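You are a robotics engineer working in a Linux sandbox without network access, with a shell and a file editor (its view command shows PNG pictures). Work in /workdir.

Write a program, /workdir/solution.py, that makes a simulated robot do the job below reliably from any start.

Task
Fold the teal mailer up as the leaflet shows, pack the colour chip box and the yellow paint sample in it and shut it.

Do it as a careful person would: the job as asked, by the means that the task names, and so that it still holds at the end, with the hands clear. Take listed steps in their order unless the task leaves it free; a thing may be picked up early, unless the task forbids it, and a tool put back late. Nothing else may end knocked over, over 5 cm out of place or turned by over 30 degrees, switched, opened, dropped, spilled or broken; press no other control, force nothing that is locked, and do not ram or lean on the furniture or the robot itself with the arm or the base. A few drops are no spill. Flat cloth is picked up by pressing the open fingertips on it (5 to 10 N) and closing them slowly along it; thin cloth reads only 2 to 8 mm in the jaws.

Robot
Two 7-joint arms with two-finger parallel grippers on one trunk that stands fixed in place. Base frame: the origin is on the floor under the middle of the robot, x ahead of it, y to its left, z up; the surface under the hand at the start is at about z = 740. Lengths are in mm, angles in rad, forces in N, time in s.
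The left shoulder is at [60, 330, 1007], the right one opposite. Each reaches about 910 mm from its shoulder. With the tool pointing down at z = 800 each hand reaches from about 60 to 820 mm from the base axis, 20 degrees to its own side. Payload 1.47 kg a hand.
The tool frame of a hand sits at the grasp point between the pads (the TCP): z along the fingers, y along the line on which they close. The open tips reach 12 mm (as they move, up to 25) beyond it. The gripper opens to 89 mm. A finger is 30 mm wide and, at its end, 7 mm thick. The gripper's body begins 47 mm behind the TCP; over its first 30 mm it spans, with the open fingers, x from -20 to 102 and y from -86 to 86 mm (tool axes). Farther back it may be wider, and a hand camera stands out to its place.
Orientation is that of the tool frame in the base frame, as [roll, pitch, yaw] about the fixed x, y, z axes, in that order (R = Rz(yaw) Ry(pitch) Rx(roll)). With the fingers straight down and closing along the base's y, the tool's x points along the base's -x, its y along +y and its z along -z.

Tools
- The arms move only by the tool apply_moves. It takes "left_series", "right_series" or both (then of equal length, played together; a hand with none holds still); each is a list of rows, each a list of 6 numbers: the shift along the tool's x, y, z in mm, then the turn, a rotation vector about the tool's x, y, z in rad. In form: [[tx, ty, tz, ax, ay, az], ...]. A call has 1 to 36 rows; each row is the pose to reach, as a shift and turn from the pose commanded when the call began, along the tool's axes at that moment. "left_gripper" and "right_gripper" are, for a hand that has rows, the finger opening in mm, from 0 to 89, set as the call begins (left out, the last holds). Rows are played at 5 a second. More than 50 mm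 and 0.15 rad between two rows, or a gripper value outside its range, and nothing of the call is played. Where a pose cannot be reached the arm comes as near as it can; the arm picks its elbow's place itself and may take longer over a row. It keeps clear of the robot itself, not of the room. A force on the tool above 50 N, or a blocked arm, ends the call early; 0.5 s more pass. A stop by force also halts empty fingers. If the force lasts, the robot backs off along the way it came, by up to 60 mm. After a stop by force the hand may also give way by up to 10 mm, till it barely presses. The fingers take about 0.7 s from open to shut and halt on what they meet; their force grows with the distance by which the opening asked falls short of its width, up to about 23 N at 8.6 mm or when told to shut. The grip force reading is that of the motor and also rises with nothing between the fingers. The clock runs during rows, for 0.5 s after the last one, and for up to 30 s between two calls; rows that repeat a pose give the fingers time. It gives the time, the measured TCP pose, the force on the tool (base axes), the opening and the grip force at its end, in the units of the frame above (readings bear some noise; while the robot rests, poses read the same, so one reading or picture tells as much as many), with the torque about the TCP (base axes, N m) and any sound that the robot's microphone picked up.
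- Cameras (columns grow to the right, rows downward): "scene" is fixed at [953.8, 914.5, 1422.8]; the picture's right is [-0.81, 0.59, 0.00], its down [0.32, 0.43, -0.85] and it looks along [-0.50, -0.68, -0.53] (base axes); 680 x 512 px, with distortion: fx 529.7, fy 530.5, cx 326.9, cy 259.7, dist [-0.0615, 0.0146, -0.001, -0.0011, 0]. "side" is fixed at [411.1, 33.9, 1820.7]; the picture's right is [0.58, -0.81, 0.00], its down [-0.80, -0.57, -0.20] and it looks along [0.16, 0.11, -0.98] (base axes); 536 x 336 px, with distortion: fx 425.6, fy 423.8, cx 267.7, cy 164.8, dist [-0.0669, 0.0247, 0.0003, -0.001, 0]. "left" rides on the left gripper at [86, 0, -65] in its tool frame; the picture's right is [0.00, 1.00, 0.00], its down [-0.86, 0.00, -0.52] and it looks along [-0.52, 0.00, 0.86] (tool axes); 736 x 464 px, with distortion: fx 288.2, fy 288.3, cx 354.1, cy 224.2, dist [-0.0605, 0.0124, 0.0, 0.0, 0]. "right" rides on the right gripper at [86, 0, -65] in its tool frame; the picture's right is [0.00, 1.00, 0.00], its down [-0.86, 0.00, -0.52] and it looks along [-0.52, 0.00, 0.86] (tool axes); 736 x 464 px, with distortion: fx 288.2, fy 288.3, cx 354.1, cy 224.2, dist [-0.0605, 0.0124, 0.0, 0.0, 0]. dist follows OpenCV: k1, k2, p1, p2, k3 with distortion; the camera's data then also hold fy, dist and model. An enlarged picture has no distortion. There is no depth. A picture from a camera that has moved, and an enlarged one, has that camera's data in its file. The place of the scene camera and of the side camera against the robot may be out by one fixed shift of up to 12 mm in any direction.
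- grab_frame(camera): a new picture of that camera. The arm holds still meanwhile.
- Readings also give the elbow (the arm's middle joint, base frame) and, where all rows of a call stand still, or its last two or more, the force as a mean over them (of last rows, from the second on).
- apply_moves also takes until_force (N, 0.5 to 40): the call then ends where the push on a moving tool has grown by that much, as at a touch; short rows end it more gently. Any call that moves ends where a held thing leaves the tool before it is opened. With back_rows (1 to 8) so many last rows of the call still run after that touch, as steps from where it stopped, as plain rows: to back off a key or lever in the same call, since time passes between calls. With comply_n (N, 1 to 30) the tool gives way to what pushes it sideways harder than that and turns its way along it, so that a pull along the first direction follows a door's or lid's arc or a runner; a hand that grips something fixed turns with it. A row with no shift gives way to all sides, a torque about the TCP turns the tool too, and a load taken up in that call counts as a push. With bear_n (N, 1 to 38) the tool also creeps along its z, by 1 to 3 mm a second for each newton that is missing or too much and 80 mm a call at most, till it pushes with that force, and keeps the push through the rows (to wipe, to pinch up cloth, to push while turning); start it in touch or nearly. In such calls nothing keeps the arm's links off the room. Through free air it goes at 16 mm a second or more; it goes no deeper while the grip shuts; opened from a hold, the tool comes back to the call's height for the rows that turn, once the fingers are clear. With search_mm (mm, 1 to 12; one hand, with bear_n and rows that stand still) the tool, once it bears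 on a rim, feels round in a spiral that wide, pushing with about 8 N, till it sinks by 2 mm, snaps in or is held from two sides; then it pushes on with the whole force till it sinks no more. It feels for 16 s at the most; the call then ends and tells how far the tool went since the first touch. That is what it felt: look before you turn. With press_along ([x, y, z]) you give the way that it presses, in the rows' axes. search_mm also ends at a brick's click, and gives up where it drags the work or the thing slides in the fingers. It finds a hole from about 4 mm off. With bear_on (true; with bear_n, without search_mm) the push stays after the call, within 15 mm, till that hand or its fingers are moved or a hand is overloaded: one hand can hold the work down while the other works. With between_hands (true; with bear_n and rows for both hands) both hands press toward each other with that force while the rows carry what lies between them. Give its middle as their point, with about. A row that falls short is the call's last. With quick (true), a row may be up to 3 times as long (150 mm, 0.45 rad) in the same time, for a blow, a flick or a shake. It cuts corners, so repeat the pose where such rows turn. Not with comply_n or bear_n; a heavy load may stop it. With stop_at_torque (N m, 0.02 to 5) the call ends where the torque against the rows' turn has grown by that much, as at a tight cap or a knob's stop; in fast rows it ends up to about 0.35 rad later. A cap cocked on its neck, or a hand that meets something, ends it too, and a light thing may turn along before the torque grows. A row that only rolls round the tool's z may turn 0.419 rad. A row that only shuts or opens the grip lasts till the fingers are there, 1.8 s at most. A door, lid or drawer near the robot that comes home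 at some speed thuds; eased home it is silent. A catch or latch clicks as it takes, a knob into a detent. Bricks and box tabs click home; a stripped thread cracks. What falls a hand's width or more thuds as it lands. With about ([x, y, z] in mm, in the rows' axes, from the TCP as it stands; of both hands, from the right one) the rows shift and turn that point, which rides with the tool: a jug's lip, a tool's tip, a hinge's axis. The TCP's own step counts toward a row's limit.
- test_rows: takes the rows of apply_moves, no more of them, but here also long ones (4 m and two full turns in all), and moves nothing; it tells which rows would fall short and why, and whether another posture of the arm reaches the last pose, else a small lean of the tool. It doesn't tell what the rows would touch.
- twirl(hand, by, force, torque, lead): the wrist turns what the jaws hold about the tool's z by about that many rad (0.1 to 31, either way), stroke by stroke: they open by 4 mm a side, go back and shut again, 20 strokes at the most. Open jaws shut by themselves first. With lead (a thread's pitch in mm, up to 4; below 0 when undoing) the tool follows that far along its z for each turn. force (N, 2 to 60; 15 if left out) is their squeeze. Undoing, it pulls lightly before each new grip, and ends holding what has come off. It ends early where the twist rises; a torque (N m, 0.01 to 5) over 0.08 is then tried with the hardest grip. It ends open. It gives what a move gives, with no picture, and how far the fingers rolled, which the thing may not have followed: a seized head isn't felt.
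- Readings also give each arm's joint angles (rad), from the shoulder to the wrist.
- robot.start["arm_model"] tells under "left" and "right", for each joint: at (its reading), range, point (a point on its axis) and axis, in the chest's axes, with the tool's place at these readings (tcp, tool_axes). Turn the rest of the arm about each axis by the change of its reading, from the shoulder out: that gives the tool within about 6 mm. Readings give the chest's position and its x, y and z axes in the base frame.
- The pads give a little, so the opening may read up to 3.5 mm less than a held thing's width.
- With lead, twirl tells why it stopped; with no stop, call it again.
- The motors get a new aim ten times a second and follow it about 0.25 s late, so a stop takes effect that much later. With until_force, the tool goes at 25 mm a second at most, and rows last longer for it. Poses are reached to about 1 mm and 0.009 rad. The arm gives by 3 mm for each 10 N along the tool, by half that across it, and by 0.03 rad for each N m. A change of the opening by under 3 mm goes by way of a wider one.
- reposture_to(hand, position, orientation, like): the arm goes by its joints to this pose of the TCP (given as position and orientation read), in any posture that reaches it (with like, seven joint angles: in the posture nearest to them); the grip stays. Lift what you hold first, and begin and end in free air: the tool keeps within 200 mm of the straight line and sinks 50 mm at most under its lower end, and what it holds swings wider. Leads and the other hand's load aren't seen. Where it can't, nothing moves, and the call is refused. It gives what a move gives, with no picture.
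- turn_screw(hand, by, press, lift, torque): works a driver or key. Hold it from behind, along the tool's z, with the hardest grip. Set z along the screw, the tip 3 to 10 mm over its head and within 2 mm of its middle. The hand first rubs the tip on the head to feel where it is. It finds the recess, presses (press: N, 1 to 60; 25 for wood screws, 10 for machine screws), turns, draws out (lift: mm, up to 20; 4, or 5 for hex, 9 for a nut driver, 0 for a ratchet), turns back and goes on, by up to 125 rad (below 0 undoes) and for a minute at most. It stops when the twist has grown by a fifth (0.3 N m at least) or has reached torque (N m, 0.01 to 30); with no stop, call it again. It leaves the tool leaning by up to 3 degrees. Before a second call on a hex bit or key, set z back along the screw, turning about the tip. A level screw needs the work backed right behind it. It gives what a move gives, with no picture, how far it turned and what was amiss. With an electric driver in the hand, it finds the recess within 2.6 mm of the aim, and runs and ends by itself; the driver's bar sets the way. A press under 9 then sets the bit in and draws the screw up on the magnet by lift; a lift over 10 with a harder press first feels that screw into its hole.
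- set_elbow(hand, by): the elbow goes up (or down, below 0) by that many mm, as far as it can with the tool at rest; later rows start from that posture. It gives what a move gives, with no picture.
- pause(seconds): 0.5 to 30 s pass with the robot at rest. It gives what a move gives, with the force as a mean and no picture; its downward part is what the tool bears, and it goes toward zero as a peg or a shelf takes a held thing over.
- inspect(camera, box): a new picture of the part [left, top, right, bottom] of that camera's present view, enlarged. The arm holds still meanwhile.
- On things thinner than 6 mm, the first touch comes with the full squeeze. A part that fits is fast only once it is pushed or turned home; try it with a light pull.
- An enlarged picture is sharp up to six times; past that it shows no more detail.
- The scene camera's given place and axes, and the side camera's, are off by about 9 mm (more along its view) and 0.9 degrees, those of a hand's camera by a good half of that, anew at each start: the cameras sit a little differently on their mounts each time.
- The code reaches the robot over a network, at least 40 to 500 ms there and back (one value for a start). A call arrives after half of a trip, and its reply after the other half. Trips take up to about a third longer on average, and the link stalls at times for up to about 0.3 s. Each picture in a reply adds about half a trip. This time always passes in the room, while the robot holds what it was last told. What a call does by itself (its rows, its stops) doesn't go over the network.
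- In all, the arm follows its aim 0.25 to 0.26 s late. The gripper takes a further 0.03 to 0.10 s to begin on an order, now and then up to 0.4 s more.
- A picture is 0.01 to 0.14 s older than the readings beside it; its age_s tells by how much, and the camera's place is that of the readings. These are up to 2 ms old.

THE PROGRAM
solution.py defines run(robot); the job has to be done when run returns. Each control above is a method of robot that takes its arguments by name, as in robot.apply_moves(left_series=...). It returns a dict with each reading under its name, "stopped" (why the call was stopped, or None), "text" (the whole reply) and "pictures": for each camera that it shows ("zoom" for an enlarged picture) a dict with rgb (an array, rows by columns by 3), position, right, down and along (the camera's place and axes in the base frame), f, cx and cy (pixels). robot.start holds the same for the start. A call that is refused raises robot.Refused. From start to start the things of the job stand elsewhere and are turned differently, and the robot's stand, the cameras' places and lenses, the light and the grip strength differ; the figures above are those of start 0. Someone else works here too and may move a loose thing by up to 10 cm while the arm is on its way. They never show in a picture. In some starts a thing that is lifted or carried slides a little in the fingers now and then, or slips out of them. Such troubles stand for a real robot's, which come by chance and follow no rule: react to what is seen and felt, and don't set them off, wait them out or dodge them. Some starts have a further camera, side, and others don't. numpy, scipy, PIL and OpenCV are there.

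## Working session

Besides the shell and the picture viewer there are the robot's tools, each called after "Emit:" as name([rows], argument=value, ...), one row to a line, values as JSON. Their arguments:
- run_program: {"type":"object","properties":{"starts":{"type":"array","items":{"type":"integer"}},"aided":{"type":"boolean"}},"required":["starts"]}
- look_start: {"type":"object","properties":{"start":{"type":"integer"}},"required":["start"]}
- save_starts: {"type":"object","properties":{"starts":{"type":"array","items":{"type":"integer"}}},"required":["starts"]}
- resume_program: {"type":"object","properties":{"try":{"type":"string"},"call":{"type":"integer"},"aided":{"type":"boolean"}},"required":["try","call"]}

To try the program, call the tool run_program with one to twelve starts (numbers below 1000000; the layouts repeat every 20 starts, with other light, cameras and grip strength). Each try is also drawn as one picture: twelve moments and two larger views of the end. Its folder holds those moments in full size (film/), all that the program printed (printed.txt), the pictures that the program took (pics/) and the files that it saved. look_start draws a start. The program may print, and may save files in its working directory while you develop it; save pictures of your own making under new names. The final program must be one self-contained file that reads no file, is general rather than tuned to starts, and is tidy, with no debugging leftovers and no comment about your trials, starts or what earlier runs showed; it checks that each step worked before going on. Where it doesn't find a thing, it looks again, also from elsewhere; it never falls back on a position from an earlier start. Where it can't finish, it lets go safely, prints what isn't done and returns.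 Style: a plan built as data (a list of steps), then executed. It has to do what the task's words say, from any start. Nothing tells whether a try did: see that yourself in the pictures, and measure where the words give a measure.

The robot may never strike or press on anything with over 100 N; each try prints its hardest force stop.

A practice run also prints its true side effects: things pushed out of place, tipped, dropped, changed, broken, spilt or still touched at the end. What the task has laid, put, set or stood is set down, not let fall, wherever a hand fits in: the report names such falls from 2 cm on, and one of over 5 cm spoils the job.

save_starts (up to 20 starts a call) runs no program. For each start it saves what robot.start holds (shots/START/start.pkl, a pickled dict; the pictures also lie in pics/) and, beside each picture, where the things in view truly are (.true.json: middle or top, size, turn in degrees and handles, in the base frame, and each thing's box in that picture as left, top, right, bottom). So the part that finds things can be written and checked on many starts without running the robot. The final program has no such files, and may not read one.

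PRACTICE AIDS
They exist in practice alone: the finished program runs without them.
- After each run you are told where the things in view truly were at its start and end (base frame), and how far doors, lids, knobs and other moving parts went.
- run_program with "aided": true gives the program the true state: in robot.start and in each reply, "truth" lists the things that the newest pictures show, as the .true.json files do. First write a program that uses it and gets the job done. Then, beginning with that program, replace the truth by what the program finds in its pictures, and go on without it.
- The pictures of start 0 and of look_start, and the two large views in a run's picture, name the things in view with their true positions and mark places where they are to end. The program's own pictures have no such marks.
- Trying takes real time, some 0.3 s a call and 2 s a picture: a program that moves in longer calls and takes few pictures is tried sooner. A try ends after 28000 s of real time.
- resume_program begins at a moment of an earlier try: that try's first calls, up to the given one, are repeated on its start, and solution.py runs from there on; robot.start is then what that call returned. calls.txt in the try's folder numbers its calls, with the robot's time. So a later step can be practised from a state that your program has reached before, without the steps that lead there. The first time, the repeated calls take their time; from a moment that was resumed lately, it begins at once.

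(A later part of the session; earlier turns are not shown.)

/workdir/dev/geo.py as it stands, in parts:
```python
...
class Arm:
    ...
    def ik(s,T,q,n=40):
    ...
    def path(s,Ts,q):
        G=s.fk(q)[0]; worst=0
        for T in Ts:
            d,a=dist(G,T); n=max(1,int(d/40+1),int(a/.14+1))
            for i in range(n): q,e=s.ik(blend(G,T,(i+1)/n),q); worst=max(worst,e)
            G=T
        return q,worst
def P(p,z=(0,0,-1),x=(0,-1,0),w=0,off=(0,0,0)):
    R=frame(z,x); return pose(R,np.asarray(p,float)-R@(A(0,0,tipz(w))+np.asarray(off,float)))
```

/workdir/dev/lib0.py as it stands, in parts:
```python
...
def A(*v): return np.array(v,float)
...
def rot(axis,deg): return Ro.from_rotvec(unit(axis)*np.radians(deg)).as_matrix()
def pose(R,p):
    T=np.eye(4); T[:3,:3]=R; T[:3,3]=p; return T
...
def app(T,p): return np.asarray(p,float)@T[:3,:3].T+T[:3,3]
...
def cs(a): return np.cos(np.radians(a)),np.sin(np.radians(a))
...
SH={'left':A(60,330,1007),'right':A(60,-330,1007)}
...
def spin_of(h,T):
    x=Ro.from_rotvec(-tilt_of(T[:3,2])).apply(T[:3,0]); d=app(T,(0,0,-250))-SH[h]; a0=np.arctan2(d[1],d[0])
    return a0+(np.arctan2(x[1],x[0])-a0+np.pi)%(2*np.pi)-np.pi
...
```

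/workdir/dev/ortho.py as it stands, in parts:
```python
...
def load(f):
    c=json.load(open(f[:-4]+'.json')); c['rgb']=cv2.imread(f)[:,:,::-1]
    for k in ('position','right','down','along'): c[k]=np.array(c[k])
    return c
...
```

View /workdir/v/a.jpg

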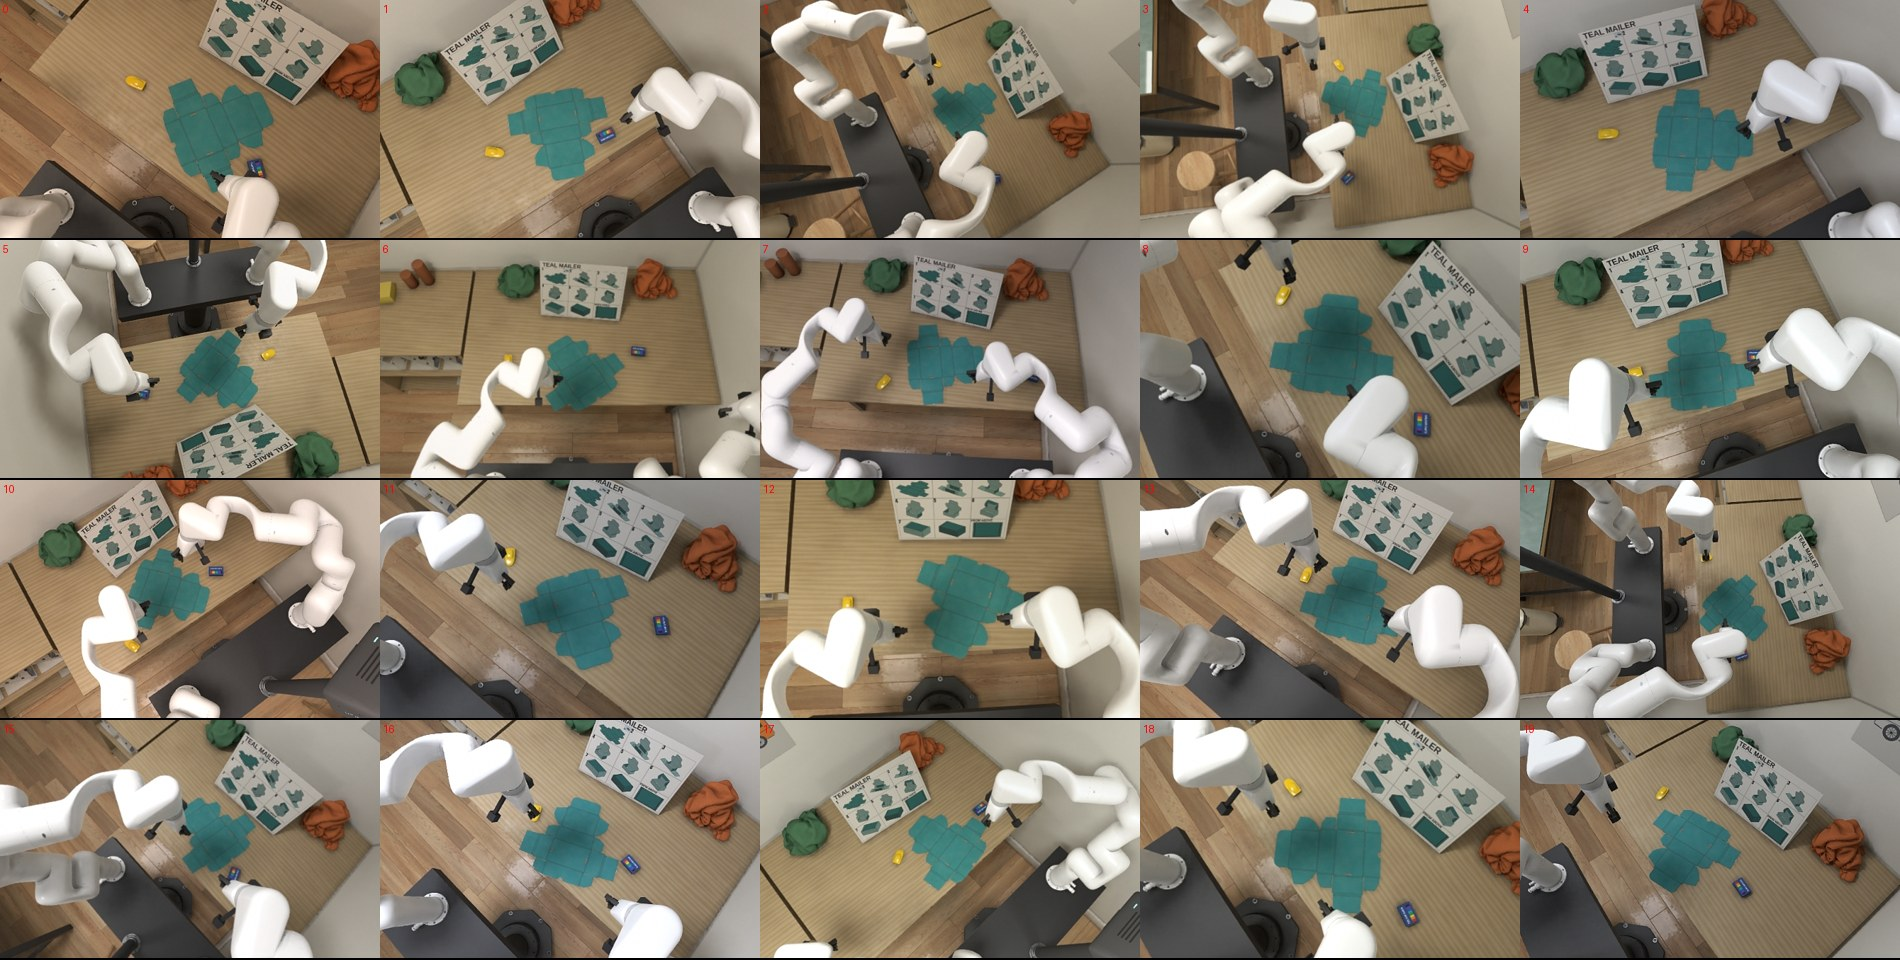

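```bash
cd /workdir
cat > /tmp/t3.py <<'EOF'
import sys; sys.path.insert(0,'/workdir/dev')
from geo import *
import json,glob
SHs={1:SH['left'],-1:SH['right']}
def scoopT(M,s,X):
    c,sn=cs(6); sx=-s; return M@P((X,-114,0),z=(0,sn,-c),x=(sx,0,0),w=45,off=(0,sx*22.5,0))
def reach(s,T): return np.linalg.norm((app(T,(0,0,-270))-SHs[s])[:2])
def best(M):
    f=-M[:3,1]; ss=[1,-1] if f[0]>0.8 else [1 if f[1]>0 else -1]
    return min((reach(s,scoopT(M,s,X)),s,X) for s in ss for X in (28,-28))
arms={1:Arm('left'),-1:Arm('right')}
def ikerr(s,T):
    d=app(T,(0,0,-270))-SHs[s]; j1=np.arctan2(d[1],d[0]); j7=(j1-spin_of('left' if s>0 else 'right',T)+np.pi)%(2*np.pi)-np.pi
    q,e=arms[s].ik(T,[j1,0.6,0,2.2,0,1.2,j7],100); return q,e
for i in range(20):
    th={}
    for f in glob.glob(f'/workdir/shots/{i}/pics/*.true.json'):
        j=json.load(open(f)); j=j['things'] if isinstance(j,dict) else j
        for t in j: th[t['name']]=t
    m=th['teal mailer']; M=pose(rot((0,0,1),m['yaw']),A(*m['centre'][:2],740)); r,s,X=best(M); T=scoopT(M,s,X); q,e=ikerr(s,T)
    d=next((d for d in range(0,200,10) if best(M@pose(np.eye(3),(0,d,0)))[0]<690),None)
    print(i,round(r),s,X,'ik %.3f'%e,np.round(q,2),'drag',d)
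rng=np.random.default_rng(0); n=[0,0,0]; bad=[]
for k in range(1500):
    x,y,yaw=rng.uniform(460,690),rng.uniform(-170,170),rng.uniform(-180,180); M=pose(rot((0,0,1),yaw),A(x,y,740))
    if app(M,(0,40,0))[0]>690: continue
    d=next((d for d in range(0,130,10) if best(M@pose(np.eye(3),(0,d,0)))[0]<700),None)
    n[0 if d==0 else 1 if d else 2]+=1
    if d is None: bad.append((round(x),round(y),round(yaw),round(best(M)[0])))
print(n,bad[:25])
EOF
python3 /tmp/t3.py
```

```text
0 438 1 28 ik 0.000 [ 0.6  0.3 -0.1  2.4  0.1  0.4  1.5] drag 0
1 764 -1 -28 ik 0.204 [ 0.2  1.2  0.3  0.7 -0.2  1.2 -0.8] drag 100
2 522 -1 28 ik 0.000 [ 0.8  0.5 -0.   2.  -0.1  0.5  2.2] drag 0
3 763 1 -28 ik 2.067 [ 0.2  2.1 -3.   1.5  1.5  3.1  1.6] drag 80
4 611 1 28 ik 0.000 [ 0.   0.8  0.3  1.6 -0.2  0.8 -0.1] drag 0
5 408 -1 -28 ik 0.000 [0.6 0.2 0.  2.5 0.  0.3 1.5] drag 0
6 425 -1 -28 ik 0.000 [0.5 0.3 0.  2.4 0.  0.4 1.5] drag 0
7 500 1 28 ik 0.000 [0.1 0.4 0.1 2.1 0.1 0.6 0.3] drag 0
8 528 -1 -28 ik 0.000 [0.8 0.5 0.  2.  0.  0.5 1.5] drag 0
9 398 1 -28 ik 0.000 [ 2.1  1.5 -1.5  2.4  1.6  1.4  1.1] drag 0
10 598 1 28 ik 0.000 [-0.2  0.7  0.4  1.7 -0.2  0.9 -0.6] drag 0
11 699 1 28 ik 0.000 [ 0.2  1.1  0.4  1.  -0.3  1.1 -0.1] drag 60
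12 664 -1 -28 ik 0.000 [ 0.1  0.9  0.   1.3  0.   1.1 -1.1] drag 0
13 420 -1 28 ik 0.000 [ 0.8  0.3 -0.   2.4 -0.1  0.4  2.1] drag 0
14 533 1 28 ik 0.000 [ 1.8  1.4 -1.4  1.9  1.5  1.3  0.7] drag 0
15 514 -1 -28 ik 0.000 [0.5 0.5 0.1 2.1 0.1 0.5 0.6] drag 0
16 541 -1 28 ik 0.000 [ 0.7  0.6 -0.   1.9 -0.   0.6  1.9] drag 0
17 389 -1 28 ik 0.000 [ 0.6  0.2 -0.   2.5 -0.1  0.3  2.1] drag 0
18 662 -1 -28 ik 0.000 [ 0.3  0.9  0.   1.3  0.1  1.  -0.5] drag 0
19 716 1 28 ik 0.000 [ 0.   1.2  0.5  0.7 -0.5  1.3 -0.9] drag 40
[1270, 117, 22] [(677, -127, 131, 776), (625, 163, 27, 702), (647, -140, 149, 719), (664, 130, 18, 700), (635, -120, 133, 731), (647, -141, 131, 757), (669, -167, 173, 702), (679, 165, 37, 770), (684, -127, 130, 786), (685, -107, 144, 748), (627, -147, 144, 713), (662, -160, 135, 771), (647, -123, 153, 700), (652, -143, 150, 721), (675, -106, 139, 749), (671, -162, 169, 709), (686, 57, 50, 759), (681, -154, 167, 717), (658, -109, 134, 745), (682, 111, 23, 719), (678, 75, 35, 726), (657, 122, 50, 759)]
```

```bash
cd /workdir && ls && wc -l dev/*.py && cat dev/lib0.py
```

```text
dev
pics
runs
shots
solution.py
start0
v
  135 dev/geo.py
  185 dev/lib0.py
   16 dev/ortho.py
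   18 dev/sheet.py
  270 dev/st.py
  624 total
import numpy as np, pickle, time
from scipy.spatial.transform import Rotation as Ro
np.set_printoptions(precision=1, suppress=True, linewidth=160)
def A(*v): return np.array(v,float)
def unit(v): v=np.asarray(v,float); return v/np.linalg.norm(v)
def rot(axis,deg): return Ro.from_rotvec(unit(axis)*np.radians(deg)).as_matrix()
def pose(R,p):
    T=np.eye(4); T[:3,:3]=R; T[:3,3]=p; return T
def inv(T): return pose(T[:3,:3].T,-T[:3,:3].T@T[:3,3])
def app(T,p): return np.asarray(p,float)@T[:3,:3].T+T[:3,3]
def tipz(w):
    # distance of the finger ends beyond the TCP at opening w
    L=np.hypot(35.465,42.039); y=w/2+26.0-35.0
    return 59.098+np.sqrt(L*L-y*y)+60.9-150.0
def frame(z,x):
    z=unit(z); x=np.asarray(x,float); x=unit(x-z*(x@z)); return np.c_[x,np.cross(z,x),z]
def blend(a,b,s,pt=(0,0,0)):
    rv=Ro.from_matrix(a[:3,:3].T@b[:3,:3]).as_rotvec(); R=a[:3,:3]@Ro.from_rotvec(rv*s).as_matrix()
    p=app(a,pt)*(1-s)+app(b,pt)*s
    return pose(R,p-R@np.asarray(pt,float))
def dist(a,b):
    return np.linalg.norm(a[:3,3]-b[:3,3]), np.linalg.norm(Ro.from_matrix(a[:3,:3].T@b[:3,:3]).as_rotvec())
class Bot:
    def __init__(s,robot):
        s.seen=set(); s.robot=robot; s.r=robot.start; s.n=0; s.T={}; s.cmd={}; s.truth={}; s.M=np.eye(4); s.cam=robot.start.get('pictures',{}).get('scene')
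        if 'left_position' not in s.r:
            s.r=robot.pause(seconds=0.5)
        s.take(s.r)
        for h in ('left','right'): s.cmd[h]=s.T[h].copy()
    def take(s,r):
        for ln in r.get('text','').split('\n'):
            if 'heard' in ln: print('  HEARD',ln[:80])
        if 'left_position' in r:
            s.r=r
            for h in ('left','right'):
                s.T[h]=pose(Ro.from_euler('xyz',r[h+'_orientation']).as_matrix(),r[h+'_position'])
        if r.get('truth'):
            tr=r['truth']; tr=tr['things'] if isinstance(tr,dict) else tr
            s.truth={t['name']:t for t in tr}
        return r
    def F(s,h): return np.array(s.r.get(h+'_mean force',s.r[h+'_force']),float)
    def sync(s,h):
        T=s.T[h].copy(); s.cmd[h]=T
    def rows(s,h,Ts):
        I=inv(s.cmd[h]); out=[]
        for T in Ts:
            D=I@T; out.append([float(x) for x in np.r_[D[:3,3],Ro.from_matrix(D[:3,:3]).as_rotvec()]])
        return out
    def go(s,left=None,right=None,step=45,turn=0.14,lg=None,rg=None,hold=0,**kw):
        way={h:([w] if isinstance(w,np.ndarray) else list(w)) for h,w in (('left',left),('right',right)) if w is not None}
        for h,g in (('left',lg),('right',rg)):
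            if g is not None and h not in way: way[h]=[s.cmd[h]]
        K=max(len(w) for w in way.values())
        for h in way: way[h]=[s.cmd[h]]+way[h]+[way[h][-1]]*(K-len(way[h]))
        ser={h:[] for h in way}
        for k in range(K):
            n=1
            for h in way:
                d,a=dist(way[h][k],way[h][k+1]); n=max(n,int(np.ceil(d/step-1e-6)),int(np.ceil(a/turn-1e-6)))
            for h in way: ser[h]+=[blend(way[h][k],way[h][k+1],(i+1)/n) for i in range(n)]
        for h in way: ser[h]+=[ser[h][-1]]*hold
        N=len(next(iter(ser.values())))
        for i in range(0,N,36):
            args=dict(kw)
            for h in ser: args[h+'_series']=s.rows(h,ser[h][i:i+36])
            if i==0:
                if lg is not None: args['left_gripper']=float(lg)
                if rg is not None: args['right_gripper']=float(rg)
            r=s.take(s.robot.apply_moves(**args))
            for ln in r['text'].split('\n'):
                if not ln.startswith(('left_','right_','chest','time_s','stopped','truth','heard')) and 'allow a turn' not in ln:
                    if ln[:60] not in s.seen: print('  NOTE:',ln[:200]); s.seen.add(ln[:60])
                    if 'out of reach' in ln: raise SystemExit
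            if r['right_elbow'][1]<-415: print('  ELBOW',r['right_elbow'])
            if r['stopped']:
                'changed by as much' in r['stopped'] or print('  STOP:',r['stopped'][:90])
                for h in ser: s.sync(h)
                return r
            for h in ser: s.cmd[h]=ser[h][min(i+35,N-1)].copy()
        return r
    def settle(s,h,n=1):
        want=s.cmd[h].copy()
        for i in range(n):
            s.sync(h); s.go(**{h:want})
    def show(s,tag=''):
        I=inv(s.M); o=f"[{tag}] t={s.r['time_s']}"
        for h in ('left','right'):
            w=s.r[h+'_gripper_width']; tip=app(s.T[h],(0,0,tipz(max(w,0))))
            e=s.T[h][:3,3]-s.cmd[h][:3,3]
            o+=f" | {h[0].upper()} tip{app(I,tip)} e{I[:3,:3]@e} F{I[:3,:3]@s.F(h)} w{w}"
        print(o)
        for k in s.r:
            if k in ('sound','sounds') or 'sound' in k or 'heard' in k: print('   SOUND',s.r[k])
    def angles(s):
        o=''
        for k,t in s.truth.items():
            if 'now' in t and abs(t['now'])>2: o+=f" {k[12:]}={t['now']:.0f};"
        m=s.truth.get('teal mailer')
        if m: o+=f" BASE {app(inv(s.M),m['centre'])} yaw {m['yaw']} tilt {m['tilt']}"
        print('    ',o)
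    def setM(s):
        m=s.truth['teal mailer']; s.M=pose(rot((0,0,1),m['yaw']),A(*m['centre'][:2],740.0))
    def snap(s,cam='scene',at=(0,0,30),rad=170,quiet=False):
        c=s.cams[cam] if hasattr(s,'cams') else s.cam
        d=app(s.M,at)-c['position']; z=d@c['along']
        u=c['cx']+c['f']*(d@c['right'])/z; v=c['cy']+c['f']*(d@c['down'])/z; k=c['f']*rad/z
        H,W=c['rgb'].shape[:2]
        box=[int(max(0,u-k)),int(max(0,v-k*.75)),int(min(W,u+k)),int(min(H,v+k*.75))]
        r=s.take(s.robot.inspect(camera=cam,box=box))
        if not quiet: s.angles()
        return r
    def P(s,p,z=(0,0,-1),x=(0,-1,0),w=0,off=(0,0,0)):
        # tool pose with the point (finger ends + off) at p of the mailer frame
        R=frame(z,x); q=A(0,0,tipz(w))+np.asarray(off,float)
        return s.M@pose(R,np.asarray(p,float)-R@q)
def cs(a): return np.cos(np.radians(a)),np.sin(np.radians(a))
def brief(b,h,tag,part=None,at=(0,0,20)):
    I=inv(b.M); w=b.r[h+'_gripper_width']; tip=app(b.T[h],(0,0,tipz(max(w,0))))
    o=f"{tag} {app(I,tip)} F{np.round(I[:3,:3]@b.F(h),2).tolist()}"
    if part:
        b.snap(at=at,quiet=True)
        for p in part.split(','):
            t=b.truth.get('teal mailer '+p); o+=f" {p}={t['now'] if t else '?'}"
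    print(o)
SH={'left':A(60,330,1007),'right':A(60,-330,1007)}
def tilt_of(z):
    ax=np.cross((0,0,-1),z); n=np.linalg.norm(ax)
    return np.zeros(3) if n<1e-9 else ax/n*np.arctan2(n,-z[2])
def spin_of(h,T):
    x=Ro.from_rotvec(-tilt_of(T[:3,2])).apply(T[:3,0]); d=app(T,(0,0,-250))-SH[h]; a0=np.arctan2(d[1],d[0])
    return a0+(np.arctan2(x[1],x[0])-a0+np.pi)%(2*np.pi)-np.pi
def swing(h,a,b):
    ta,tb=tilt_of(a[:3,2]),tilt_of(b[:3,2]); sa,sb=spin_of(h,a),spin_of(h,b)
    n=int(max(1,np.ceil((abs(sb-sa)+np.linalg.norm(tb-ta))/0.14),np.ceil(np.linalg.norm(a[:3,3]-b[:3,3])/45)))
    out=[]
    for u in np.arange(1,n+1)/n:
        s=sa+(sb-sa)*u; out.append(pose(Ro.from_rotvec(ta+(tb-ta)*u).as_matrix()@frame((0,0,-1),(np.cos(s),np.sin(s),0)),a[:3,3]*(1-u)+b[:3,3]*u))
    return out
def up(T,d):
    T=T.copy(); T[2,3]+=d; return T
def travel(b,h,T,z=900,g=None):
    a=b.cmd[h]; a2=up(a,max(0,z-a[2,3])); T2=up(T,max(0,z-T[2,3]))
    return b.go(**{h:[a2]+swing(h,a2,T2)+[T],h[0]+'g':g},turn=0.149,step=49)
def touch(b,h,T,n=2.0):
    r=b.go(**{h:T},step=2,until_force=n); b.sync(h); return r
def bear(b,h,n=12,along=(0,0,-1),rows=4):
    T=b.cmd[h]; r=b.go(**{h:[T]*rows},bear_n=n,bear_on=True,press_along=[float(v) for v in T[:3,:3].T@unit(along)]); b.sync(h); return r
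def where(b,h,off=(0,0,0)):
    return app(inv(b.M)@b.T[h],A(0,0,tipz(max(0,b.r[h+'_gripper_width'])))+off)
def hold(b,h,T,n=18,k=0.45):
    touch(b,h,up(T,-6)); d=T[:3,3]-SH[h]; d[2]=0
    bear(b,h,n,-k*unit(d)+A(0,0,-1),rows=6)
def fineM(b,z=740.0):
    m=b.truth['teal mailer']; ys=[m['yaw']]
    for k,o in (('front wall',180),('back wall',0),('right outer wall',-90),('left outer wall',90)):
        t=b.truth.get('teal mailer '+k)
        if t: ys.append(m['yaw']+(np.degrees(np.arctan2(t['axis'][1],t['axis'][0]))-o-m['yaw']+180)%360-180)
    b.M=pose(rot((0,0,1),np.mean(ys)),A(*m['centre'][:2],z))
def carry(b,h,name,to,yaw):
    t=b.truth[name]; w=t['size'][1]+25
    def G(p,yw,z): c,s=cs(yw); return pose(frame((0,0,-1),(c,s,0)),A(p[0],p[1],740+z+24.5))
    d=A(*t['centre'])-SH[h]; y0=t['yaw'] if np.dot(cs(t['yaw']),d[:2])>0 else t['yaw']+180
    travel(b,h,G(t['centre'],y0,70),g=w); b.take(b.robot.grab_frame(camera=h)); t=b.truth[name]
    y0=t['yaw'] if np.dot(cs(t['yaw']),d[:2])>0 else t['yaw']+180
    travel(b,h,G(t['centre'],y0,4),z=830); b.go(**{h[0]+'g':0},hold=4)
    travel(b,h,G(to,yaw,4.5),z=830); b.go(**{h[0]+'g':w},hold=3); b.go(**{h:up(b.cmd[h],120)})
def home(b,h,g=None,z=910):
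    s=1 if h=='left' else -1
    T=pose(frame((0,0,-1),(1,0,0)),(540,s*250+40,z))
    travel(b,h,T,z=0,g=g); repost(b,h,T)
def drag(b,h,to,yaw,x,at=(0,20),w=80,n=12):
    M0=b.M.copy(); D=lambda z: b.P((*at,z),x=x,w=w)
    travel(b,h,D(12),g=w,z=960); hold(b,h,D(3),n); b.show('drag from')
    G=inv(M0)@b.T[h]; M1=pose(rot((0,0,1),yaw),A(*to,740)); d,a=dist(M0,M1); N=int(max(d/12,a/0.06))+1
    Ts=[blend(M0,M1,(i+1)/N,(0,40,0))@G for i in range(N)]
    b.go(**{h:Ts},hold=2,bear_n=n); b.M=M1; b.show('drag to'); b.sync(h)
    b.go(**{h:up(b.cmd[h],40)},step=10)
import json,os
def resume(robot,run='020_start9'):
    b=Bot(robot); b.cam=pickle.load(open('/workdir/shots/%s/start.pkl'%run.split('start')[1],'rb'))['pictures']['scene']; return b

def repost(b,h,T):
    d=app(T,(0,0,-270))-SH[h]; j1=np.arctan2(d[1],d[0]); j7=(j1-spin_of(h,T)+np.pi)%(2*np.pi)-np.pi
    r=b.take(b.robot.reposture_to(hand=h,position=T[:3,3].tolist(),orientation=Ro.from_matrix(T[:3,:3]).as_euler('xyz').tolist(),like=[float(j1),0.2,0.0,2.0,0.0,1.0,float(j7)]))
    b.sync(h); r['stopped'] and print('repost',r['stopped'])
```

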